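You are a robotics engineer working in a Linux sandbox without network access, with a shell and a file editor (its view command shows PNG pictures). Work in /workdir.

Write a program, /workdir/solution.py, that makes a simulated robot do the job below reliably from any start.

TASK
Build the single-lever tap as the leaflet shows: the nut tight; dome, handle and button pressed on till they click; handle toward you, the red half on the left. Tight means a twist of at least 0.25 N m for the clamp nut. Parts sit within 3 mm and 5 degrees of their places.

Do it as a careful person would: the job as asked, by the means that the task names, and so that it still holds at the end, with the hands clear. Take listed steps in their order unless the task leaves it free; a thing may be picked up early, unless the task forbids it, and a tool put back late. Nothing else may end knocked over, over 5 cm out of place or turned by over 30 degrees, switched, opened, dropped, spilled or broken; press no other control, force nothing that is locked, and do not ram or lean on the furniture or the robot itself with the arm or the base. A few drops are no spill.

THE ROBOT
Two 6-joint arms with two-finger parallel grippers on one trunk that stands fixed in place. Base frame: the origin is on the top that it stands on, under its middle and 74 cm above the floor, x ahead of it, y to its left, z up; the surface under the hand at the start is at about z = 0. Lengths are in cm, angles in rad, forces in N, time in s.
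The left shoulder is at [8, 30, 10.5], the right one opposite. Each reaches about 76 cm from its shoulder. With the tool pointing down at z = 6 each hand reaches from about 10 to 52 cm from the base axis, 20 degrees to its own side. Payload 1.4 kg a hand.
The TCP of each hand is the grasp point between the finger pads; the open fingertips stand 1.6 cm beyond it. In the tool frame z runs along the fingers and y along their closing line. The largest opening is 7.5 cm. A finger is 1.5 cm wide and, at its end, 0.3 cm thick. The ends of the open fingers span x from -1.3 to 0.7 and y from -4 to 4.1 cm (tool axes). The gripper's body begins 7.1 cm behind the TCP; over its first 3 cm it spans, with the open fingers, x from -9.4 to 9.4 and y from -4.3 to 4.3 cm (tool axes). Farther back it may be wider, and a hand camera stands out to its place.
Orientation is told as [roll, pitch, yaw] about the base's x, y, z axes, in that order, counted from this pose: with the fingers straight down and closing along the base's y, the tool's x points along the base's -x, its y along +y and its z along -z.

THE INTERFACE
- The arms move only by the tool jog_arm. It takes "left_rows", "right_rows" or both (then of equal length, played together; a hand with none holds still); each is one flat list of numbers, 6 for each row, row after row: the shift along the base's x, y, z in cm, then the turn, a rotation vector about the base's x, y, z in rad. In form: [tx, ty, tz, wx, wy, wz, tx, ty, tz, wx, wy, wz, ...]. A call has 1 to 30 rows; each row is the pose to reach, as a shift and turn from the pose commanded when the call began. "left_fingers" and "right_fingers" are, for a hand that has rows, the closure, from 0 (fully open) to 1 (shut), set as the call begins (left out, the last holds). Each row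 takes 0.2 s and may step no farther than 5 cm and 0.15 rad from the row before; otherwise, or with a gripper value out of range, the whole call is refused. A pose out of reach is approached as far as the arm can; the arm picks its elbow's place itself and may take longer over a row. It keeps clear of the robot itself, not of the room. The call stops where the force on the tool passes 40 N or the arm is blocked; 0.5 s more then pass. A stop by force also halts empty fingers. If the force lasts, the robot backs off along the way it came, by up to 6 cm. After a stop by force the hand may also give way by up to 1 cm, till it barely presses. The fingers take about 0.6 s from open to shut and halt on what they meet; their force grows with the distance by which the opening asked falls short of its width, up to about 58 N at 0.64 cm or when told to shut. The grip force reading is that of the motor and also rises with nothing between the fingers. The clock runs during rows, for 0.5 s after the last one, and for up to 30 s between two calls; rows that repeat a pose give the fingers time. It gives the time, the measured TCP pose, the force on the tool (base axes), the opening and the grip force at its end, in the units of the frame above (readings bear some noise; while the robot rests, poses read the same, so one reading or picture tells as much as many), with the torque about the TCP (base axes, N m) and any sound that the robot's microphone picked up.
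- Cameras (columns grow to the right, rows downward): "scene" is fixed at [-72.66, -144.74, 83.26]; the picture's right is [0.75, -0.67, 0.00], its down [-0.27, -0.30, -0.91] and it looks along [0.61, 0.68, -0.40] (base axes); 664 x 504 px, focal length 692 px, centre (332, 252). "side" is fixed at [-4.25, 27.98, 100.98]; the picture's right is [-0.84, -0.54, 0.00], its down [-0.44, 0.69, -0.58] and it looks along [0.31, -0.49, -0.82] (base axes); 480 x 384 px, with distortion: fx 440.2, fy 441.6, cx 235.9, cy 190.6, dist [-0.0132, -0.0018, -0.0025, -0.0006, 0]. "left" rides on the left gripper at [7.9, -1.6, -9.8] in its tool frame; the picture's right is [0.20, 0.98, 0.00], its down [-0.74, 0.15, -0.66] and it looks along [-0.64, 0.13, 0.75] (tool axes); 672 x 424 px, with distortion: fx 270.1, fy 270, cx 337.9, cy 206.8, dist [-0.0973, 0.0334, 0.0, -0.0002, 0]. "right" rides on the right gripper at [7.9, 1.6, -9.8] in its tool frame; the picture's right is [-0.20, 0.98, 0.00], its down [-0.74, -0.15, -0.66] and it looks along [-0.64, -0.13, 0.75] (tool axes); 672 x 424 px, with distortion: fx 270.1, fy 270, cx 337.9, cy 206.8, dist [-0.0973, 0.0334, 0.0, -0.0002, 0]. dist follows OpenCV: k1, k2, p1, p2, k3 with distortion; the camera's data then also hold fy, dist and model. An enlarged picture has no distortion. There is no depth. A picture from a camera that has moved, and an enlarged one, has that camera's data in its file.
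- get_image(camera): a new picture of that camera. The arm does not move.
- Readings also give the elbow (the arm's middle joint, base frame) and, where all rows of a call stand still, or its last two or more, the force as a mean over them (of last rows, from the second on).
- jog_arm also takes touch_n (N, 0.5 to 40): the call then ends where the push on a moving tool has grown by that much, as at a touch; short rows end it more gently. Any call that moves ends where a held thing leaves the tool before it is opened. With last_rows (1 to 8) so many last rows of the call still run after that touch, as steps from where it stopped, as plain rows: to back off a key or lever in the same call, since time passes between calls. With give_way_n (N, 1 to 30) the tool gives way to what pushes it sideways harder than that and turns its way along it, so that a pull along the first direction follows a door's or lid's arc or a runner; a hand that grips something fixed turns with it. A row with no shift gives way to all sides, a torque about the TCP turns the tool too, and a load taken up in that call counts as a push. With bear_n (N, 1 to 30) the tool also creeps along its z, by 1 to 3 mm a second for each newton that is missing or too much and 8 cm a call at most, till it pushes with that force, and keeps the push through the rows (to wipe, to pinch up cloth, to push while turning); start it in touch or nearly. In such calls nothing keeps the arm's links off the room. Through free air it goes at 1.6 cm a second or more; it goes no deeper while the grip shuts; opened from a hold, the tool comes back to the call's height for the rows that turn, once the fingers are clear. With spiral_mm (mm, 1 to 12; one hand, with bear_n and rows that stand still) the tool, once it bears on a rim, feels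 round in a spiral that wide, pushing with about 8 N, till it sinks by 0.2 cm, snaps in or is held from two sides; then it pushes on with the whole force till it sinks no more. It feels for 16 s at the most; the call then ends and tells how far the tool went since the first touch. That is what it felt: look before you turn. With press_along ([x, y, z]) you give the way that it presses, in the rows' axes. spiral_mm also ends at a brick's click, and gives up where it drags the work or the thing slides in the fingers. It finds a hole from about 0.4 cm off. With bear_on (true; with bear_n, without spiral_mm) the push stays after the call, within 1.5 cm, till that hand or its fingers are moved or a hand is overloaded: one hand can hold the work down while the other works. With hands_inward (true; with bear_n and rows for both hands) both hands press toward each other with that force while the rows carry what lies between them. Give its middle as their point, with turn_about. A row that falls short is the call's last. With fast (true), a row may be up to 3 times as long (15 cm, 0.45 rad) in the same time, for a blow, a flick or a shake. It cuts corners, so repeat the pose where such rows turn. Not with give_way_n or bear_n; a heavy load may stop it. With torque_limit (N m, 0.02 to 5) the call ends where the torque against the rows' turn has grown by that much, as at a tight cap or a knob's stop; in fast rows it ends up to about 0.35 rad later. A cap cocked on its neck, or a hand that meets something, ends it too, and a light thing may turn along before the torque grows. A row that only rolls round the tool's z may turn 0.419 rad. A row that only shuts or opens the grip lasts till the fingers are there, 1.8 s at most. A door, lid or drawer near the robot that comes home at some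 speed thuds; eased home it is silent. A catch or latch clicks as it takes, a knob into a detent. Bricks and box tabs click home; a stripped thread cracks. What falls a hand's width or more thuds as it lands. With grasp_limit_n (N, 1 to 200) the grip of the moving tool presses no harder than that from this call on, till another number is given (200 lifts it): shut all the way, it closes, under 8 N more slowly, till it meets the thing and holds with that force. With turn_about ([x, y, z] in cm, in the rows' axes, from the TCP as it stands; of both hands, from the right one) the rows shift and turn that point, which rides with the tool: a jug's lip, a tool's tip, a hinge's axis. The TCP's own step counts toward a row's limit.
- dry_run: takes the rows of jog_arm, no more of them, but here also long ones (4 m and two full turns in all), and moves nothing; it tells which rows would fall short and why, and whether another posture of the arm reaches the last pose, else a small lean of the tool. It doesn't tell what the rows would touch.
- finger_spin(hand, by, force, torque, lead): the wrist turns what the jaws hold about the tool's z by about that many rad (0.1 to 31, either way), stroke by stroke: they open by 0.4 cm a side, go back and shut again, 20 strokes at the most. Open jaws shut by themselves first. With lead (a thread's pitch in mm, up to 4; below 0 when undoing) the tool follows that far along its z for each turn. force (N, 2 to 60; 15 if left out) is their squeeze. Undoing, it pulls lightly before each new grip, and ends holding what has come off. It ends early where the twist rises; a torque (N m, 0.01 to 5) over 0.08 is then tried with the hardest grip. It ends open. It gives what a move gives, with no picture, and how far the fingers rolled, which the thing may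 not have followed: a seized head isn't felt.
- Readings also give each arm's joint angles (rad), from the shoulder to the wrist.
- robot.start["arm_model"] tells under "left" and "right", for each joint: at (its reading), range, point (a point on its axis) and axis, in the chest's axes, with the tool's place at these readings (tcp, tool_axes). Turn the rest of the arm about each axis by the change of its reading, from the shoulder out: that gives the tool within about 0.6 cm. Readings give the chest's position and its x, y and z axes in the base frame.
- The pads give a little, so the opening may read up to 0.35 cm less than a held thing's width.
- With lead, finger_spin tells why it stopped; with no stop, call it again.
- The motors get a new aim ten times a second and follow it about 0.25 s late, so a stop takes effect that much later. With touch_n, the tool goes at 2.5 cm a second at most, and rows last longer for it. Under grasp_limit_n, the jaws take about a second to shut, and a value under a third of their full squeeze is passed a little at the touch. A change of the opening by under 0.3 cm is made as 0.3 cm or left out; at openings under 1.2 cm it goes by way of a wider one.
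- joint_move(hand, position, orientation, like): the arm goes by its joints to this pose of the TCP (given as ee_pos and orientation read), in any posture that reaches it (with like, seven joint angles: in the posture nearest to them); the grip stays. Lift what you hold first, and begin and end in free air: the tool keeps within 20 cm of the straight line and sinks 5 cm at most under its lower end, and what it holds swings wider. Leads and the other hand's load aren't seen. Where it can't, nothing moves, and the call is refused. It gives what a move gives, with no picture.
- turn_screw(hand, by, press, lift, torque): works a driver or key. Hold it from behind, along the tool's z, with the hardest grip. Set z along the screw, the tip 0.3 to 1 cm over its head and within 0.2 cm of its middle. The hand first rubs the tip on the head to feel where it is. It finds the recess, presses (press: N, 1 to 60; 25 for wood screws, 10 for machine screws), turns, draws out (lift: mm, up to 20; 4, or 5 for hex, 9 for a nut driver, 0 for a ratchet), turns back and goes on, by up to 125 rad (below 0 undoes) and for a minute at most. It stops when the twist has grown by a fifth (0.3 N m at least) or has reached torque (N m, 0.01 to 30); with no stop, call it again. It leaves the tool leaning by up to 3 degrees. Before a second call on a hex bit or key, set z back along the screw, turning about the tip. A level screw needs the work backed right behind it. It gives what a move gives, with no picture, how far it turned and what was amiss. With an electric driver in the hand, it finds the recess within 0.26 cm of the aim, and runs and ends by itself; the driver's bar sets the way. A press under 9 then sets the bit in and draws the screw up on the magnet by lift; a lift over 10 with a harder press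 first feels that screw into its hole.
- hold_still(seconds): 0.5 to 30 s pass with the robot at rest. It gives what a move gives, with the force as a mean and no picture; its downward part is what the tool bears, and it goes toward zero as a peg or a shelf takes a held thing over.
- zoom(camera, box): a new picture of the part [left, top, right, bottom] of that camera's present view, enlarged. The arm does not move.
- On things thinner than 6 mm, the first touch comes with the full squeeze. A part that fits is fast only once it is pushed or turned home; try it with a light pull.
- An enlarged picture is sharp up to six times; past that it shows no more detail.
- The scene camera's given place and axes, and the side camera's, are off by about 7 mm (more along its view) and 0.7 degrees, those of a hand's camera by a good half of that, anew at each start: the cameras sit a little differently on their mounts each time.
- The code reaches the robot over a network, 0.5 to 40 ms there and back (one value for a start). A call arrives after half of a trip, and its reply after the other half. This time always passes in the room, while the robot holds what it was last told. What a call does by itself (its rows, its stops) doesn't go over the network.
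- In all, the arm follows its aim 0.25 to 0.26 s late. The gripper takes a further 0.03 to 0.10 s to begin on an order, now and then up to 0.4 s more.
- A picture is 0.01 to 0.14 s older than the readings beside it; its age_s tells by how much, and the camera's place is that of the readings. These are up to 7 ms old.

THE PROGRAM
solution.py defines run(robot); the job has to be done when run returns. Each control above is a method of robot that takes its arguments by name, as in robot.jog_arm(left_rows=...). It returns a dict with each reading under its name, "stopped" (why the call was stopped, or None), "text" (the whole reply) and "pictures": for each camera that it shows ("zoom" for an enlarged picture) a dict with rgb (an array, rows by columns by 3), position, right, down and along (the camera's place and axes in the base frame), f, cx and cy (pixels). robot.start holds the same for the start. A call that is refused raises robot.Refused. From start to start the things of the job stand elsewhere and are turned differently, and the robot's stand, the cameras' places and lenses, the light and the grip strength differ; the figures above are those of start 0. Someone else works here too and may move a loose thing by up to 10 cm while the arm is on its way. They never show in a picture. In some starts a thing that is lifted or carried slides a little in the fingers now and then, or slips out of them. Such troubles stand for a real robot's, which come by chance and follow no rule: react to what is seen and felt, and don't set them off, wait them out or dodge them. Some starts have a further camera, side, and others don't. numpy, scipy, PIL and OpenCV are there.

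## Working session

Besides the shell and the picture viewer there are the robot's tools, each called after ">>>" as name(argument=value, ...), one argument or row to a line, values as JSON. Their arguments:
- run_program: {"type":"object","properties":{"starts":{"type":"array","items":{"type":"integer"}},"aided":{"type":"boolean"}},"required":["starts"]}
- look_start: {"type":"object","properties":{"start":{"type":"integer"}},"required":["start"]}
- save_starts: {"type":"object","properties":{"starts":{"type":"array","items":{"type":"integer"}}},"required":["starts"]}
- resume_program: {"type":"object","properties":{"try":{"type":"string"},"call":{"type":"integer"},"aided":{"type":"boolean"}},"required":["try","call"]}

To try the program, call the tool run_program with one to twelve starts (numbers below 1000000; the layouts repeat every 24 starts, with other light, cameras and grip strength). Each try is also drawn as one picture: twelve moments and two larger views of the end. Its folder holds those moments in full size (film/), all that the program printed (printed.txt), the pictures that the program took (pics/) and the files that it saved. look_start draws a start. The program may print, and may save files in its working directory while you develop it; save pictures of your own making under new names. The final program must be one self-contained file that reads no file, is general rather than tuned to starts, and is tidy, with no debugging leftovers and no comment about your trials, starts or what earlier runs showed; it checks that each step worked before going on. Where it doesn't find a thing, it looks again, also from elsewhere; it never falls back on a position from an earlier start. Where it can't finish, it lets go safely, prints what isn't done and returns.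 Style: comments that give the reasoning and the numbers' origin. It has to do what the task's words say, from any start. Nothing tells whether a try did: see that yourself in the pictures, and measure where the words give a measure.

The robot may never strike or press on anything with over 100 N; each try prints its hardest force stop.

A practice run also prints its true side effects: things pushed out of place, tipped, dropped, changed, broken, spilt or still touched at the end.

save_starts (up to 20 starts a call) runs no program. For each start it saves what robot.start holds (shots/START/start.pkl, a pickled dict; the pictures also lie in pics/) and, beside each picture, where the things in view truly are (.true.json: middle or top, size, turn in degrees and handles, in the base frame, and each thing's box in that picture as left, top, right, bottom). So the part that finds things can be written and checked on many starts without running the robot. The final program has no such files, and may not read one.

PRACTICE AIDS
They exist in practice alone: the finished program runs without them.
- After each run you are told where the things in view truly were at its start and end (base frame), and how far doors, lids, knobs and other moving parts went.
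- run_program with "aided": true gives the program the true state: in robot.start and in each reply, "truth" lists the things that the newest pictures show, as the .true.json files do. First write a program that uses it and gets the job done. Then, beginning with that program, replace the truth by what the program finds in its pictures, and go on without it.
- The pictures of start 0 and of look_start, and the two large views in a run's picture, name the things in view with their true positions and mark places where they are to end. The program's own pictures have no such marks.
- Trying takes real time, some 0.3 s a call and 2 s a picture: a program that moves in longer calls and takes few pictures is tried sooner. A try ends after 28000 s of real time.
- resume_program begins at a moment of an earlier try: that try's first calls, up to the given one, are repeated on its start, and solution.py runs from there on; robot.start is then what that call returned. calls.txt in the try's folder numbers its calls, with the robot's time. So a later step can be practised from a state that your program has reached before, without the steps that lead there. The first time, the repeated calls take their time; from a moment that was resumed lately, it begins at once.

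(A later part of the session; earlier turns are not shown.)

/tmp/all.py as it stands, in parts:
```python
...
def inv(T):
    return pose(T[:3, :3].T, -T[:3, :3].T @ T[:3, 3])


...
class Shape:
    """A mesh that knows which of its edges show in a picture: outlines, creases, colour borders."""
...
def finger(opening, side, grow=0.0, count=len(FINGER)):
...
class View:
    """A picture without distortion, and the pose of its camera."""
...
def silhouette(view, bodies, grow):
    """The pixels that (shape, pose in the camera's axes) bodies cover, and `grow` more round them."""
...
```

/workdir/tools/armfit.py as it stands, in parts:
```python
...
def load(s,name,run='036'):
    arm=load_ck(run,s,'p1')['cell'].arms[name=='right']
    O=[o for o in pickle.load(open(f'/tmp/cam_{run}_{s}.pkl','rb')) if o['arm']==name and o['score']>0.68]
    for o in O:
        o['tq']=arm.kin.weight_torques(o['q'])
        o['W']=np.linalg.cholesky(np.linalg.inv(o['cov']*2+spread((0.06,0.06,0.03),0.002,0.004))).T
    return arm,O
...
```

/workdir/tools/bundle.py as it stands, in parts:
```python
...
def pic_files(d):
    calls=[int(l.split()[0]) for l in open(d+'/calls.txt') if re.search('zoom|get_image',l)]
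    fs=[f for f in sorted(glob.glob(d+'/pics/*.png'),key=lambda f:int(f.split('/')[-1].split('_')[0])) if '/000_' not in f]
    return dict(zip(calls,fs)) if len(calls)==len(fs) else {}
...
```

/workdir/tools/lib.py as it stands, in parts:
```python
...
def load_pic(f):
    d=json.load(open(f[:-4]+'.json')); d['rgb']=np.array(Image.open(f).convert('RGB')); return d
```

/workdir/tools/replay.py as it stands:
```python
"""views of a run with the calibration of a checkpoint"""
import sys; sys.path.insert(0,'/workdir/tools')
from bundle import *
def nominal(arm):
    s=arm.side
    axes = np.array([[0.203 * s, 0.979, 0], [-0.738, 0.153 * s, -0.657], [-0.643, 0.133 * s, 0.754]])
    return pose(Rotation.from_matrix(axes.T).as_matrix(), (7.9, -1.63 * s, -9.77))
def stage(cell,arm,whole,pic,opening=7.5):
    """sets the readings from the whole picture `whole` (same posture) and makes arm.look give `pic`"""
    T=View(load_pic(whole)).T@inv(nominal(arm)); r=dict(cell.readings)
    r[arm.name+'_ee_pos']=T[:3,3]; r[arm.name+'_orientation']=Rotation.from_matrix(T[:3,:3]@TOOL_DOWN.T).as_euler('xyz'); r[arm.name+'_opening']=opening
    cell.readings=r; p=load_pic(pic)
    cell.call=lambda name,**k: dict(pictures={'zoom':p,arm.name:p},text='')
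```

View /tmp/m.png

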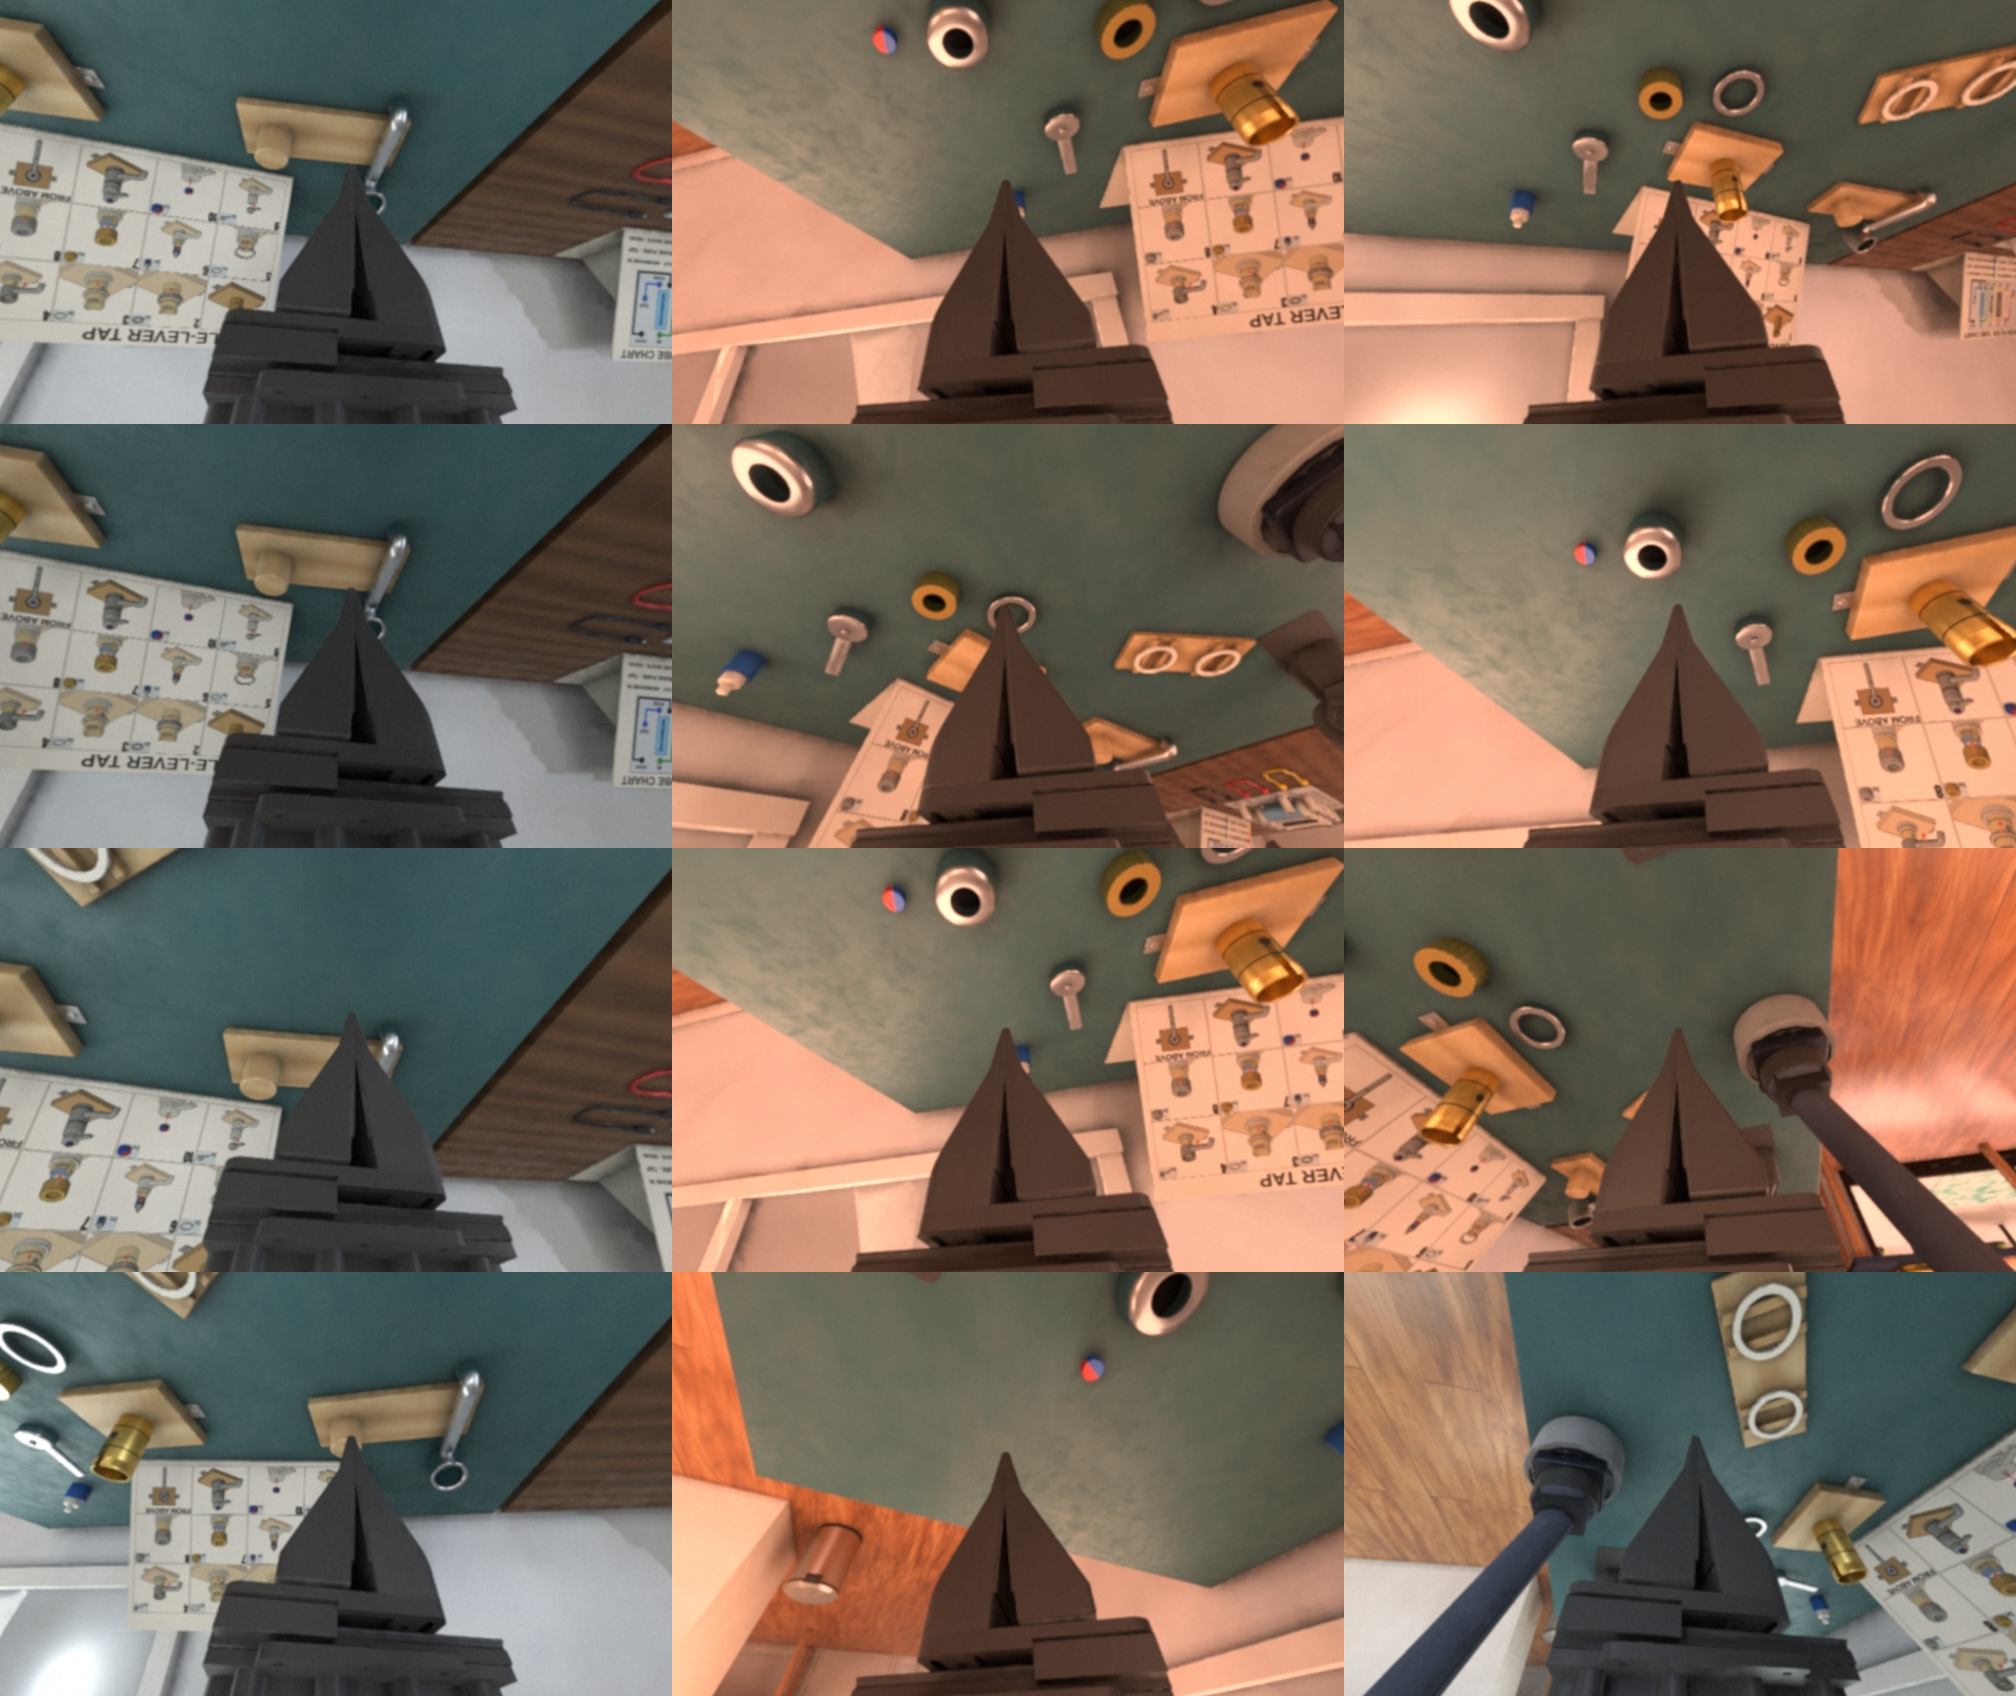

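```bash
cd /workdir; cat src/f_arm.py; ls shots | tr '\n' ' '; cat tools/bundle.py
```

```text
# -------------------------------------------------------------------- the arms
class Setback(Exception):
    """A step went wrong in a way that a fresh look and another try may mend."""


# The motors act as springs (N m a radian): their readings against the force, on pressing the table.
STIFFNESS = np.array([80.0, 80.0, 80.0, 10.0, 10.0, 10.0])
# A tremor of about twice each joint's friction (rad) lets the joints come to rest on their aim.
TREMOR = np.array([0.011, 0.012, 0.012, 0.02, 0.014, 0.016])
FULL_OPENING = 7.5
# Only the spout is heavy enough to bend the arm much: its weight (N) and centre, by the joints' wind-up.
SPOUT_WEIGHT, SPOUT_CENTRE = 4.0, (5.4, 0, 4.2)


class Calibration:
    """A Kalman filter for how far each hand truly lies from its readings, and for the tap's place.

    For each arm: 6 joint offsets, 4 sags under its own weight, a lasting error of the camera's
    mount (6), an error that holds only near the present posture (6), and a shift (3) and a tilt (2)
    of the whole arm. Their means and deviations come from pictures of things at known places.
    """
    SIZE = 27
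    LOCAL = np.array([0.07] * 3 + [0.004] * 3)

    def __init__(self):
        mean = np.r_[np.zeros(6), 1e-3, 1e-3, 6e-3, 9e-3, np.zeros(16), -0.017]
        deviation = np.r_[0.008, 0.008, 0.012, 0.05, 0.03, 0.04, 5e-4, 1e-3, 4e-3, 3e-3,
                          [0.06] * 3, [0.005] * 3, self.LOCAL, [0.15] * 3, 0.004, 0.005]
        self.x = np.r_[mean, mean, 0, 0, 0]
        self.P = np.diag(np.r_[deviation, deviation, 1, 1, 1] ** 2)

    def tap_pose(self, x=None):
        px, py, yaw = (self.x if x is None else x)[-3:]
        return flat_pose(px, py, 0, yaw)

    def set_tap(self, arm, T):
        """Enters the tap where an arm sees it, so that its place shares that arm's errors."""
        share = -self.sensitivity(arm, T, False)[[0, 1, 5], :-3]
        self.x[-3:] = T[0, 3], T[1, 3], yaw_of(T)
        self.P[-3:, :-3] = share @ self.P[:-3, :-3]
        self.P[:-3, -3:] = self.P[-3:, :-3].T
        self.P[-3:, -3:] = self.P[-3:, :-3] @ share.T + np.diag([0.3, 0.3, 0.02]) ** 2

    def fade(self, arm, moved):
        """The local error is forgotten as the joints move on; any move may take up some play."""
        keep, part = 0.85 * math.exp(-moved / 0.4), slice(arm.offset + 16, arm.offset + 22)
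        self.x[part] *= keep
        self.P[part] *= keep
        self.P[:, part] *= keep
        self.P[part, part] += np.diag(self.LOCAL ** 2) * (1 - keep ** 2)

    def sensitivity(self, arm, T, on_tap):
        """How the pose that a thing at T seems to have changes with each number of the filter."""
        q, J = arm.read_angles(), np.zeros((6, len(self.x)))
        now, in_tap = arm.true_pose(q), inv(self.tap_pose()) @ T
        for k in [*range(arm.offset, arm.offset + self.SIZE), *((-3, -2, -1) if on_tap else ())]:
            x = self.x.copy()
            x[k] += 1e-6
            J[:, k] = gap(now @ inv(arm.true_pose(q, x)) @ (self.tap_pose(x) @ in_tap if on_tap else T), T) / 1e-6
        return J

    def update(self, J, S, seen, covariance):
        """Takes in a fit that began with covariance S, moved by `seen` and ended with `covariance`."""
        gain = self.P @ J.T @ np.linalg.inv(S)
        self.x += gain @ seen
        self.P -= gain @ (S - covariance) @ gain.T
        self.P = (self.P + self.P.T) / 2


class Arm:
    """One arm. Its methods take and give true poses; the calibration turns them into commands."""

    def __init__(self, cell, name):
        self.cell, self.name, start = cell, name, cell.robot.start
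        self.side = 1 if name == "left" else -1
        self.offset = Calibration.SIZE * (name == "right")
        self.kin = Kinematics(start["arm_model"][name], np.array(start["chest position"]))
        # Here the readings give the tool's place rightly, however wrongly they give its turn.
        self.home_place = np.append(self.kin.base + (33.8, 0), 11.7)
        self.home = self.kin.inverse(tool_pose(self.home_place))[0]
        self.home_torques = self.kin.weight_torques(self.home)
        self.lens = start["pictures"][name]
        self.held, self.held_width, self.held_score, self.load = None, 0.0, 0.0, 0.0
        self.in_hand = self.as_gripped = np.eye(4)
        self.take_up_load()
        # The camera's place in tool axes as described; fit_mount corrects it.
        s = self.side
        axes = np.array([[0.203 * s, 0.979, 0], [-0.738, 0.153 * s, -0.657], [-0.643, 0.133 * s, 0.754]])
        self.mount = pose(Rotation.from_matrix(axes.T).as_matrix(), (7.9, -1.63 * s, -9.77))

    # ---- readings
    def reading(self, key):
        return self.cell.readings[f"{self.name}_{key}"]

    def read_pose(self):
        return pose(Rotation.from_euler("xyz", self.reading("orientation")).as_matrix() @ TOOL_DOWN,
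                    self.reading("ee_pos"))

    def read_angles(self):
        return self.kin.inverse(self.read_pose())[0]

    @property
    def opening(self):
        return self.reading("opening")

    @property
    def held_pose(self):
        return self.true_pose() @ self.in_hand

    def load_torques(self, q):
        """What the load asks of each joint at the angles (..., 6)."""
        T = self.kin.forward(q[..., None, :] + 1e-5 * np.eye(7, 6))
        energy = self.load / 100 * T[..., 2, :] @ self.in_hand @ (*SPOUT_CENTRE, 1)
        return (energy[..., 6:] - energy[..., :6]) / 1e-5

    def command(self, q):
        """The pose to be sent for joint angles (..., 6): it winds the joints up to bear the load."""
        limits = self.kin.limits + (0.005, -0.005)
        return self.kin.forward(np.clip(q - self.load_torques(q) / STIFFNESS, *limits.T))

    def errors(self, q=None, x=None):
        """The error of the whole arm in base axes, the joints' offsets at the angles q or else at home,
        and the error left in tool axes."""
        x = (self.cell.calibration.x if x is None else x)[self.offset:self.offset + Calibration.SIZE]
        sags, tilt = np.r_[0, x[6:10], 0], rot([*x[25:], 0])
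        offsets = x[:6] + sags * self.home_torques
        whole = pose(tilt, self.home_place + x[22:25] - tilt @ self.kin.forward(self.home + offsets)[:3, 3])
        if q is not None:
            offsets = x[:6] + sags * (self.kin.weight_torques(q) + (self.load and self.load_torques(q)))
        return whole, offsets, nudged(np.eye(4), x[10:16] + x[16:22])

    def true_pose(self, q=None, x=None):
        q = self.read_angles() if q is None else q
        whole, offsets, rest = self.errors(q, x)
        return whole @ self.kin.forward(q + offsets) @ rest

    def chain(self, q):
        """Kinematics.chain for joint readings (..., 6), true to a few mm."""
        whole, offsets, _ = self.errors()
        T, points = self.kin.chain(q + offsets)
        return whole @ T, apply(whole, points)

    def reach(self, T):
        """The reverse of `chain`: joint readings for poses (..., 4, 4), and their least distance from a limit."""
        whole, offsets, _ = self.errors()
        return self.kin.inverse(inv(whole) @ T, offsets)

    def angles(self, T, force=0.0):
        """The joint command that brings the tool truly to T, and presses straight down there."""
        whole, offsets, rest = self.errors(self.reach(T)[0])
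        q = self.kin.inverse(inv(whole) @ T @ inv(rest), offsets)[0]
        if force:
            # The push acts along the axis of the held part, or else through the tool point.
            lever = np.zeros(3) if self.held is None else T[:3, :3] @ self.in_hand[:3, 3] / 100
            J = self.kin.jacobian(q)
            q = q + (J[:3].T @ (-force * UP) / 100 + J[3:].T @ np.cross(lever, -force * UP)) / STIFFNESS
        return q

    # ---- moves
    def run(self, commands, opening=None):
        """Plays joint commands as rows; tells whether it got through them, for a row that is out of
        reach ends a call. Any stop, by force or for a lost part, is a setback."""
        poses, before = [self.sent], self.read_angles()
        for T in self.command(np.array(commands)):
            last, d = poses[-1], gap(T, poses[-1])
            count = math.ceil(max(norm(d[:3]) / 4.8, norm(d[3:]) / 0.14, 1e-9))
            poses += [nudged(last, d * k / count) for k in range(1, count + 1)]
        poses, through = poses[1:], True
        fingers = {} if opening is None else {f"{self.name}_fingers": float(np.clip(1 - opening / FULL_OPENING, 0, 1))}
        while poses and through:
            now, poses = poses[:30], poses[30:]
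            rows = np.concatenate([gap(T, self.sent) for T in now]).tolist()
            reply = self.cell.call("jog_arm", **{f"{self.name}_rows": rows}, **fingers)
            through = not reply["stopped"] and "out of reach" not in reply["text"]
            self.aim, self.sent = commands[-1], now[-1]
        if not through:
            self.take_up_load()
        self.cell.calibration.fade(self, norm(self.read_angles() - before))
        if reply["stopped"]:
            raise Setback(reply["stopped"])
        return through

    def tremble(self, commands, strength, fading):
        """Plays joint commands with a tremor that fades over the last rows. Its offsets swap their
        sign each row, and are so combined that the tool point hardly moves."""
        signs = np.array(list(itertools.product((1, -1), repeat=6))) * TREMOR
        quiet = signs[np.linalg.norm(signs @ self.kin.jacobian(commands[-1])[:3].T, axis=1).argmin()]
        left = np.arange(len(commands))[::-1]
        self.run(commands + np.outer(strength * np.minimum(left / fading, 1) * (-1) ** left, quiet))

    def line_commands(self, T, speed):
        start = self.true_pose(self.aim)
        d = gap(T, start)
        # 0.2 s a row; a turn counts as the way of a point 15 cm off.
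        count = math.ceil(max(norm(d[:3]), 15 * norm(d[3:])) / (0.2 * speed) + 0.5)
        return [self.angles(nudged(start, d * t)) for t in eased(count)]

    def line(self, T, speed=5.0):
        self.tremble(self.line_commands(T, speed), 0.7, 2)

    def steady(self, T, speed=4.0):
        """Goes straight to T and comes to rest there in spite of friction; gives how far it is off."""
        commands = self.line_commands(T, speed)
        self.tremble(commands + commands[-1:] * 9, 1.0, 9)
        return gap(self.true_pose(), T)

    def take_up_load(self):
        """In free air, what a tremor leaves of the way is sag: from now on the commands make up for it."""
        self.aim = self.read_angles()
        self.sent = self.command(self.aim)

    def settle(self, T, tolerance):
        for attempt in range(3):
            off = self.steady(T)
            if norm(off[:3]) < tolerance and norm(off[3:]) < tolerance / 10:
                return
            if attempt and norm(off[:3]) > 1.0:
                raise Setback("the hand doesn't get to its place")
            self.take_up_load()

    def set_opening(self, opening):
        self.run([self.aim] * 4, opening)

    def set_load(self, load):
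        """Takes a weight onto the arm, or leaves it to what the part stands on."""
        if load != self.load:
            self.load = load
            self.run([self.aim] * 2)

    # ---- pictures
    def look(self, at=None, radius=None):
        """A picture of the hand's camera: all of it, or enlarged round a ball at `at`."""
        T = self.true_pose()
        if at is None:
            picture = self.cell.call("get_image", camera=self.name)["pictures"][self.name]
        else:
            box = zoom_box(self.lens, apply(inv(T @ self.mount), at), radius)
            picture = self.cell.call("zoom", camera=self.name, box=box)["pictures"]["zoom"]
        view = View(picture, T @ self.mount)
        other = self.cell.other(self)
        rods = MAST + arm_rods(other, other.read_angles())
        robot = Shape(*(rod(a, b, r + 1) for a, b, r in rods),
                      *(moved(piece, other.true_pose()) for piece in hand_pieces(other.opening, 1)))
        view.blockers = [(Shape(*hand_pieces(self.opening, 0.12)), inv(self.mount)), (robot, inv(view.T))]
        return view

    def fit_mount(self, picture):
        """Finds where the camera sits on this start from the fingers that it sees; gives the score."""
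        view = View(picture, self.mount)
        fingers = Shape(*(finger(self.opening, side, count=6) for side in (1, -1)))
        fingers.creased[:] = False
        best = Fit(np.eye(4))
        for depth in (0, -0.4, 0.4, -0.8, 0.8):
            T = best_slide(view, fingers, pose(p=depth * self.mount[:3, 2]), 20).T
            fit = refine([view], fingers, T, spread(0.35, 0.004), (6, 4, 3, 2, 2), prior=np.eye(4))
            best = max(best, fit, key=lambda f: f.score)
        if best.score > 0.6:
            self.mount = inv(best.T) @ self.mount
        return best.score


def eased(count):
    """Shares of a way for `count` rows, with a gentle start and end."""
    pace = np.minimum(np.minimum(np.arange(1, count + 1), np.arange(count, 0, -1)) / 2.5, 1)
    return np.cumsum(pace) / pace.sum()


def zoom_box(lens, C, radius):
    """The part of a camera's picture that holds a ball at C (camera axes); six times is its limit."""
    height, width = lens["rgb"].shape[:2]
    x = C[:2] / max(C[2], 1.0)
    k1, k2 = (0, 0) if lens.get("dist") is None else lens["dist"][:2]
    r2 = min(x @ x, 1.5)
    uv = np.array([lens["cx"], lens["cy"]]) + lens["f"] * x * (1 + k1 * r2 + k2 * r2 * r2)
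    half = np.clip(lens["f"] * radius / max(C[2], 1.0), height / 12, height / 2 - 1) * np.array([width / height, 1])
    uv = np.clip(uv, half, (width, height) - half)
    return np.r_[uv - half, uv + half].tolist()
0 1 10 11 12 13 14 15 16 17 18 19 2 20 21 22 23 3 4 5 6 7 8 9 """in-hand pictures of a kind, with the pose in camera axes"""
import sys,re; sys.path.insert(0,'/workdir/tools')
from rp import *
def pic_files(d):
    calls=[int(l.split()[0]) for l in open(d+'/calls.txt') if re.search('zoom|get_image',l)]
    fs=[f for f in sorted(glob.glob(d+'/pics/*.png'),key=lambda f:int(f.split('/')[-1].split('_')[0])) if '/000_' not in f]
    return dict(zip(calls,fs)) if len(calls)==len(fs) else {}
def in_hand_views(kind,runs,per=3):
    out=[]
    for d in runs:
        run,s=d.split('/')[-1].split('_start')
        try: cell=load_ck(run,s,'p1')['cell']; W=[json.loads(l) for l in open(d+'/weigh.txt')]
        except Exception: continue
        P=pic_files(d)
        L=open(d+'/out.txt').read().splitlines(); got=[]; g=None
        for i,l in enumerate(L):
            n=int(l[1:].split()[0]) if l.startswith('[') else 0
            if 'gripped True' in l: g=n; op=float(l.split()[4])
            if 'LET_GO' in l or 'SETBACK' in l: g=None
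            if g and 'fit %s score'%kind in l and not any(n==x[0] for x in got):
                w=[w for w in W if w['kind']==kind and w['n']>g]
                if w: got.append((n,g,op,w[0]))
        for g in sorted({x[1] for x in got}):
            for n,_,op,w in [x for x in got if x[1]==g][:per]:
                if n not in P: continue
                arm=cell.arms[w['arm']=='right']; v=View(load_pic(P[n]),arm.mount)
                v.blockers=[(Shape(*hand_pieces(op,0.12)),inv(arm.mount))]
                out.append(dict(name=f'{run}_{s}_{n}',grip=f'{run}_{s}_{g}',view=v,T=np.array(w['in_hand']),op=op,arm=w['arm']))
    return out
def draw(view,shape,T,spacing=4):
    im=view.rgb.copy(); e=view.edge_points(shape,T,spacing)
    im=cv2.resize(im,None,fx=2,fy=2,interpolation=cv2.INTER_CUBIC)
    for (u,v),s in zip(e['uv'],e['strong']): cv2.circle(im,(int((2*u+0.5)*16),int((2*v+0.5)*16)),14,(255,0,255) if s else (0,255,0),-1,cv2.LINE_AA,4)
    return im
def edge_ids(view,shape,T,spacing):
    """edge_points plus the vertex pair and share of each point"""
    e=view.edge_points(shape,T,spacing)
    if len(e['P'])==0: return e
    A,B=shape.vertices[shape.edges[:,0]],shape.vertices[shape.edges[:,1]]
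    d=B-A; t=np.clip(((e['P'][:,None]-A)*d).sum(2)/np.maximum((d*d).sum(1),1e-12),0,1)
    k=np.linalg.norm(A+t[...,None]*d-e['P'][:,None],axis=2).argmin(1)
    e['a'],e['b'],e['t']=shape.edges[k,0],shape.edges[k,1],t[np.arange(len(k)),k][:,None]
    return e
def adjust(V,make,p0,sigma,reaches=(8,6,5,4,3,3,2,2),cov=None,verbose=True):
    names=list(p0); p=np.array([p0[k] for k in names],float); pp=p.copy(); S=np.diag(1/np.array([sigma[k] for k in names])**2)
    for v in V: v.setdefault('T0',v['T'].copy())
    cov=cov if cov is not None else np.diag(np.array([0.3,0.05,0.3,0.02,0.06,0.04])**2); K=np.linalg.inv(cov)
    for reach in reaches:
        shape=Shape(*make(dict(zip(names,p))))
        dV=np.array([(np.concatenate([x[0] for x in make(dict(zip(names,p+1e-4*np.eye(len(p))[j])))])-shape.vertices)/1e-4 for j in range(len(p))])
        H=S.copy(); g=-S@(p-pp); back=[]; sc=[]
        for v in V:
            view=v['view']; T=v['T']; e=edge_ids(view,shape,T,4.)
            if len(e['P'])<30: continue
            r=max(2,int(round(reach*view.f/600)))
            off,clear=nearest_edges(view,e['uv'],e['normal'],r)
            W=apply(T,e['P']); J=pixel_jacobian(view,W,e['normal'],T[:3,3])
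            dP=dV[:,e['a']]*(1-e['t'])+dV[:,e['b']]*e['t']
            Jp=np.einsum('jnk,nk->nj',dP@T[:3,:3].T,J[:,:3])
            wt=np.where(e['strong'],1,.4); w=wt*clear/(1+(off/(0.3*r))**2)/4
            v['score']=(wt*np.minimum(clear/.4,1)*(abs(off)<view.tolerance)).sum()/wt.sum(); sc.append(v['score'])
            A=J.T@(J*w[:,None])+K; B=J.T@(Jp*w[:,None]); a=J.T@(w*off)-K@gap(T,v['T0'])
            Ai=np.linalg.inv(A); H+=Jp.T@(Jp*w[:,None])-B.T@Ai@B; g+=Jp.T@(w*off)-B.T@Ai@a; back.append((v,Ai,B,a))
        dp=np.linalg.solve(H,g); p+=dp
        for v,Ai,B,a in back: v['T']=nudged(v['T'],Ai@(a-B@dp))
        if verbose: print(reach,'score %.3f'%np.mean(sc),' '.join(f'{k}={x:.3f}' for k,x in zip(names,p)))
    print('sd',' '.join(f'{k}={x:.3f}' for k,x in zip(names,np.sqrt(np.diag(np.linalg.inv(H))))))
    return dict(zip(names,p))
```

>>> save_starts(
  starts=[1000,1001,1002,1003,1004,1005,1006,1007,1008,1009,1010,1011,1012,1013,1014,1015,1016,1017,1018,1019],
)

```text
shots/1000: start.pkl, pics/000_scene.true.json, pics/000_right.true.json, pics/000_left.true.json, pics/000_side.true.json
shots/1001: start.pkl, pics/000_scene.true.json, pics/000_right.true.json, pics/000_left.true.json, pics/000_side.true.json
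shots/1002: start.pkl, pics/000_scene.true.json, pics/000_right.true.json, pics/000_left.true.json, pics/000_side.true.json
shots/1003: start.pkl, pics/000_scene.true.json, pics/000_right.true.json, pics/000_left.true.json, pics/000_side.true.json
shots/1004: start.pkl, pics/000_scene.true.json, pics/000_right.true.json, pics/000_left.true.json, pics/000_side.true.json
shots/1005: start.pkl, pics/000_scene.true.json, pics/000_right.true.json, pics/000_left.true.json, pics/000_side.true.json
shots/1006: start.pkl, pics/000_scene.true.json, pics/000_right.true.json, pics/000_left.true.json, pics/000_side.true.json
shots/1007: start.pkl, pics/000_scene.true.json, pics/000_right.true.json, pics/000_left.true.json, pics/000_side.true.json
shots/1008: start.pkl, pics/000_scene.true.json, pics/000_right.true.json, pics/000_left.true.json, pics/000_side.true.json
shots/1009: start.pkl, pics/000_scene.true.json, pics/000_right.true.json, pics/000_left.true.json, pics/000_side.true.json
shots/1010: start.pkl, pics/000_scene.true.json, pics/000_right.true.json, pics/000_left.true.json, pics/000_side.true.json
shots/1011: start.pkl, pics/000_scene.true.json, pics/000_right.true.json, pics/000_left.true.json, pics/000_side.true.json
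shots/1012: start.pkl, pics/000_scene.true.json, pics/000_right.true.json, pics/000_left.true.json, pics/000_side.true.json
shots/1013: start.pkl, pics/000_scene.true.json, pics/000_right.true.json, pics/000_left.true.json, pics/000_side.true.json
shots/1014: start.pkl, pics/000_scene.true.json, pics/000_right.true.json, pics/000_left.true.json, pics/000_side.true.json
shots/1015: start.pkl, pics/000_scene.true.json, pics/000_right.true.json, pics/000_left.true.json, pics/000_side.true.json
shots/1016: start.pkl, pics/000_scene.true.json, pics/000_right.true.json, pics/000_left.true.json, pics/000_side.true.json
shots/1017: start.pkl, pics/000_scene.true.json, pics/000_right.true.json, pics/000_left.true.json, pics/000_side.true.json
shots/1018: start.pkl, pics/000_scene.true.json, pics/000_right.true.json, pics/000_left.true.json, pics/000_side.true.json
shots/1019: start.pkl, pics/000_scene.true.json, pics/000_right.true.json, pics/000_left.true.json, pics/000_side.true.json
```

>>> save_starts(
  starts=[1020,1021,1022,1023,1024,1025,1026,1027,1028,1029,1030,1031,1032,1033,1034,1035,1036,1037,1038,1039],
)

```text
shots/1020: start.pkl, pics/000_scene.true.json, pics/000_right.true.json, pics/000_left.true.json, pics/000_side.true.json
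shots/1021: start.pkl, pics/000_scene.true.json, pics/000_right.true.json, pics/000_left.true.json, pics/000_side.true.json
shots/1022: start.pkl, pics/000_scene.true.json, pics/000_right.true.json, pics/000_left.true.json, pics/000_side.true.json
shots/1023: start.pkl, pics/000_scene.true.json, pics/000_right.true.json, pics/000_left.true.json, pics/000_side.true.json
shots/1024: start.pkl, pics/000_scene.true.json, pics/000_right.true.json, pics/000_left.true.json, pics/000_side.true.json
shots/1025: start.pkl, pics/000_scene.true.json, pics/000_right.true.json, pics/000_left.true.json, pics/000_side.true.json
shots/1026: start.pkl, pics/000_scene.true.json, pics/000_right.true.json, pics/000_left.true.json, pics/000_side.true.json
shots/1027: start.pkl, pics/000_scene.true.json, pics/000_right.true.json, pics/000_left.true.json, pics/000_side.true.json
shots/1028: start.pkl, pics/000_scene.true.json, pics/000_right.true.json, pics/000_left.true.json, pics/000_side.true.json
shots/1029: start.pkl, pics/000_scene.true.json, pics/000_right.true.json, pics/000_left.true.json, pics/000_side.true.json
shots/1030: start.pkl, pics/000_scene.true.json, pics/000_right.true.json, pics/000_left.true.json, pics/000_side.true.json
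shots/1031: start.pkl, pics/000_scene.true.json, pics/000_right.true.json, pics/000_left.true.json, pics/000_side.true.json
shots/1032: start.pkl, pics/000_scene.true.json, pics/000_right.true.json, pics/000_left.true.json, pics/000_side.true.json
shots/1033: start.pkl, pics/000_scene.true.json, pics/000_right.true.json, pics/000_left.true.json, pics/000_side.true.json
shots/1034: start.pkl, pics/000_scene.true.json, pics/000_right.true.json, pics/000_left.true.json, pics/000_side.true.json
shots/1035: start.pkl, pics/000_scene.true.json, pics/000_right.true.json, pics/000_left.true.json, pics/000_side.true.json
shots/1036: start.pkl, pics/000_scene.true.json, pics/000_right.true.json, pics/000_left.true.json, pics/000_side.true.json
shots/1037: start.pkl, pics/000_scene.true.json, pics/000_right.true.json, pics/000_left.true.json, pics/000_side.true.json
shots/1038: start.pkl, pics/000_scene.true.json, pics/000_right.true.json, pics/000_left.true.json, pics/000_side.true.json
shots/1039: start.pkl, pics/000_scene.true.json, pics/000_right.true.json, pics/000_left.true.json, pics/000_side.true.json
```

```bash
cd /workdir; df -h . | tail -1; cat > /tmp/cast.py <<'E'
import sys,glob,re; sys.path.insert(0,'/workdir/tools')
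import numpy as np, cv2
seen={}
for d in sorted(glob.glob('runs/*_start*'))+sorted(glob.glob('shots/*')):
    s=int(re.findall(r'\d+',d)[-1])
    if glob.glob(d+'/pics/000_left.png') and (s not in seen or d.startswith('shots')):
        if d.startswith('runs') and 'resum' in d: continue
        seen.setdefault(s,d)
        if d.startswith('shots'): seen[s]=d
out=[]
for s,d in sorted(seen.items()):
    for c in ('left','right'):
        im=cv2.imread(f'{d}/pics/000_{c}.png')[...,::-1].astype(float)
        x=(335 if c=='left' else 335)
        p=im[395:420,250:420].reshape(-1,3); m=np.median(p,0); L=np.log(m+8)
        out.append((s,c,L[0]-L[1],L[2]-L[1],m[1],d))
import pickle; pickle.dump(out,open('/tmp/cast.pk','wb'))
u=np.array([o[2] for o in out]); v=np.array([o[3] for o in out]); g=np.array([o[4] for o in out])
print(len(out),np.percentile(u,[0,2,10,50,90,98,100]).round(2),np.percentile(v,[0,2,10,50,90,98,100]).round(2),np.percentile(g,[0,2,10,50,90,98,100]))
o=sorted(out,key=lambda o:-np.hypot(o[2],o[3]))[:14]
for x in o: print(x[0],x[1],'%.2f %.2f %d'%x[2:5])
ims=[cv2.resize(cv2.imread(f'{x[5]}/pics/000_{x[1]}.png'),None,fx=.6,fy=.6) for x in o[:12]]
cv2.imwrite('/tmp/m.png',np.vstack([np.hstack(ims[i:i+4]) for i in range(0,12,4)]))
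E
python /tmp/cast.py
```

```text
/dev/vda        252G  8.4G   73G  11% /
222 [-0.13 -0.07 -0.04  0.    0.05  0.1   0.31] [-0.2  -0.11 -0.06 -0.01  0.04  0.07  0.08] [36.   38.42 47.   63.   82.9  91.   99.  ]
64 right 0.31 -0.20 48
1023 left 0.15 -0.12 79
1023 right 0.12 -0.10 53
1016 left 0.11 -0.12 64
1017 left 0.10 -0.11 78
1026 left -0.13 0.06 80
63 left 0.07 -0.12 78
1029 right 0.10 -0.07 91
46 right 0.08 -0.08 67
63 right 0.07 -0.08 61
13 left 0.07 -0.07 82
76 right 0.06 -0.08 58
52 left 0.04 -0.09 39
16 right 0.03 -0.09 71
```

View /tmp/m.png

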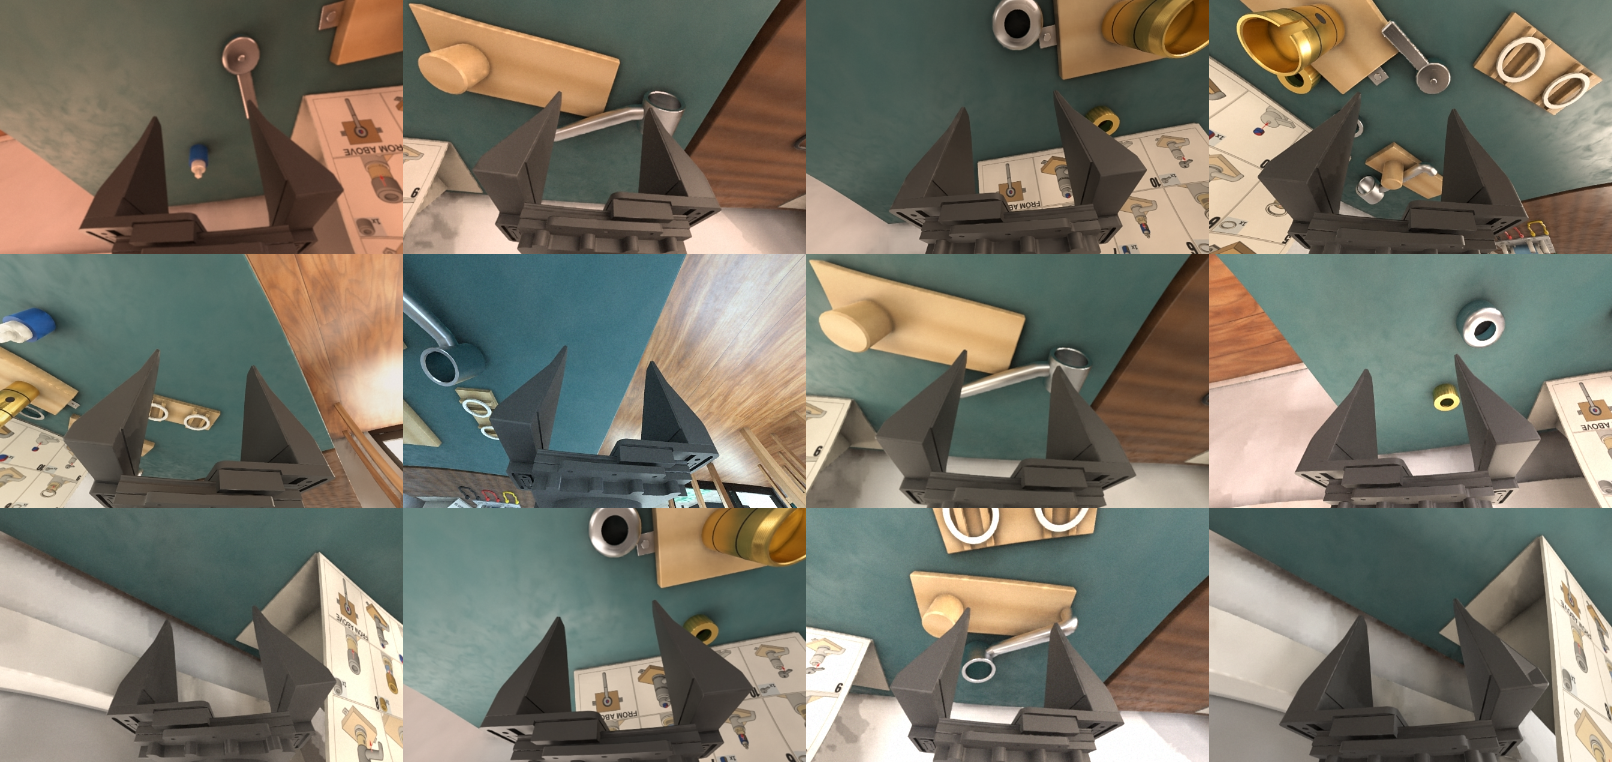

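```bash
cd /workdir; cat tools/rp.py | head -40; cat > /tmp/cast2.py <<'E'
import sys; sys.path.insert(0,'/workdir/tools')
from replay import *
import pickle
class A: pass
def hand_cast(pic,side,opening):
    a=A(); a.side=side; m=nominal(a); v=View(pic,m)
    mask=~cv2.dilate((~silhouette(v,[(Shape(*(finger(opening,s,count=6) for s in (1,-1))),inv(m))],0)).astype(np.uint8),np.ones((21,21))).astype(bool)
    c=np.median(v.smooth[mask],0); return v,c,mask.sum()
out=pickle.load(open('/tmp/cast.pk','rb')); R=[]
for s,c,u0,v0,g0,d in out:
    v,col,n=hand_cast(load_pic(f'{d}/pics/000_{c}.png'),1 if c=='left' else -1,7.5)
    L=np.log(col); cu,cv=L[0]-L[1],L[2]-L[1]
    r,g,b=np.log(v.smooth*(col[1]/col)+8).transpose(2,0,1); u,w=r-g,b-g
    teal=(u<-0.2)&(np.abs(w-.04)<.15)
    r,g,b=np.log(v.smooth+8).transpose(2,0,1); u_,w_=r-g,b-g
    if teal.sum()>5000: R.append((s,c=='right',cu,cv,np.median(u[teal]),np.median(w[teal]),np.median(u_[teal]),np.median(w_[teal]),n,np.median(g[teal])))
    else: print('few',s,c,teal.sum())
R=np.array(R); np.set_printoptions(precision=3,suppress=True,linewidth=150)
for k,nm in zip(range(2,10),'cu cv tu_bal tv_bal tu_raw tv_raw n level'.split()): print(nm,np.percentile(R[:,k],[0,2,10,50,90,98,100]),R[:,k].std().round(3))
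print(R[np.argsort(-np.hypot(R[:,2],R[:,3]))[:8]])
pf=pic_files('runs/038_start64')
for c in sorted(pf):
    if 'right' in pf[c] and c<60:
        v,col,n=hand_cast(load_pic(pf[c]),-1,0.0); L=np.log(col); print(c,col,(L-L[1]).round(2))
E
python /tmp/cast2.py 2>&1 | tail -40
```

```text
import sys,io; sys.path.insert(0,'/workdir/tools')
from sv import *
class _U(pickle.Unpickler):
    def persistent_load(self,p): return globals()[p[1]] if p[0]=='cls' else None
def load_ck(run,s,tag):
    st,n,clock=_U(open(f'/workdir/runs/{run}_start{s}/ck_{tag}.pkl','rb')).load()
    c=st['cell']
    if len(c.calibration.x)<57 and not globals().get('KEEP_OLD'):
        old=c.calibration.x; c.calibration=Calibration(); c.calibration.x[-3:]=old[-3:]
        for a in c.arms:
            a.offset=27*(a.name=='right'); a.home_place=np.append(a.kin.base+(33.8,0),11.7); a.home=a.kin.inverse(tool_pose(a.home_place))[0]; a.home_torques=a.kin.weight_torques(a.home)
    return st
def whole_views(run,s,cell):
    for f in sorted(glob.glob(f'/workdir/runs/{run}_start{s}/pics/*.png')):
        name=f.split('_')[-1][:-4]
        if name not in('left','right') or f.split('/')[-1].startswith('000'): continue
        arm=cell.arms[name=='right']; v=View(load_pic(f))
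        v.blockers=[(Shape(*hand_pieces(0,0.12)),inv(arm.mount))]
        yield f.split('/')[-1],arm,v
cu [-0.148 -0.105 -0.078 -0.008  0.049  0.084  0.333] 0.055
cv [-0.256 -0.144 -0.079 -0.017  0.046  0.077  0.098] 0.052
tu_bal [-0.337 -0.321 -0.304 -0.284 -0.257 -0.244 -0.209] 0.018
tv_bal [-0.02  -0.006  0.014  0.029  0.052  0.064  0.071] 0.015
tu_raw [-0.456 -0.366 -0.343 -0.293 -0.243 -0.202  0.028] 0.046
tv_raw [-0.177 -0.078 -0.033  0.013  0.065  0.091  0.107] 0.041
n [8628. 8628. 8628. 8641. 8654. 8654. 8654.] 13.0
level [4.097 4.303 4.43  4.677 4.883 4.984 5.085] 0.174
[[  64.       1.       0.333   -0.256   -0.271    0.058    0.028   -0.177 8628.       4.588]
 [1023.       1.       0.158   -0.175   -0.314    0.071   -0.176   -0.089 8628.       4.507]
 [1023.       0.       0.164   -0.152   -0.29     0.041   -0.142   -0.097 8654.       4.57 ]
 [1016.       0.       0.129   -0.157   -0.287    0.053   -0.172   -0.091 8654.       4.573]
 [  63.       0.       0.083   -0.149   -0.313    0.052   -0.238   -0.086 8654.       4.648]
 [1026.       0.      -0.148    0.037   -0.324    0.052   -0.456    0.086 8654.       4.741]
 [  36.       0.       0.033   -0.137   -0.283    0.066   -0.254   -0.061 8654.       4.662]
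 [  34.       1.      -0.116    0.078   -0.248   -0.005   -0.351    0.067 8628.       4.633]]
8 [69.402 47.601 37.594] [ 0.38  0.   -0.24]
10 [71.549 47.78  36.248] [ 0.4   0.   -0.28]
18 [77.415 52.883 40.992] [ 0.38  0.   -0.25]
20 [87.854 61.582 49.428] [ 0.36  0.   -0.22]
26 [79.117 54.918 43.912] [ 0.37  0.   -0.22]
28 [86.077 60.358 47.745] [ 0.35  0.   -0.23]
44 [72.286 49.184 39.322] [ 0.39  0.   -0.22]
52 [79.149 56.191 46.212] [ 0.34  0.   -0.2 ]
57 [251.041 180.398 141.636] [ 0.33  0.   -0.24]
```

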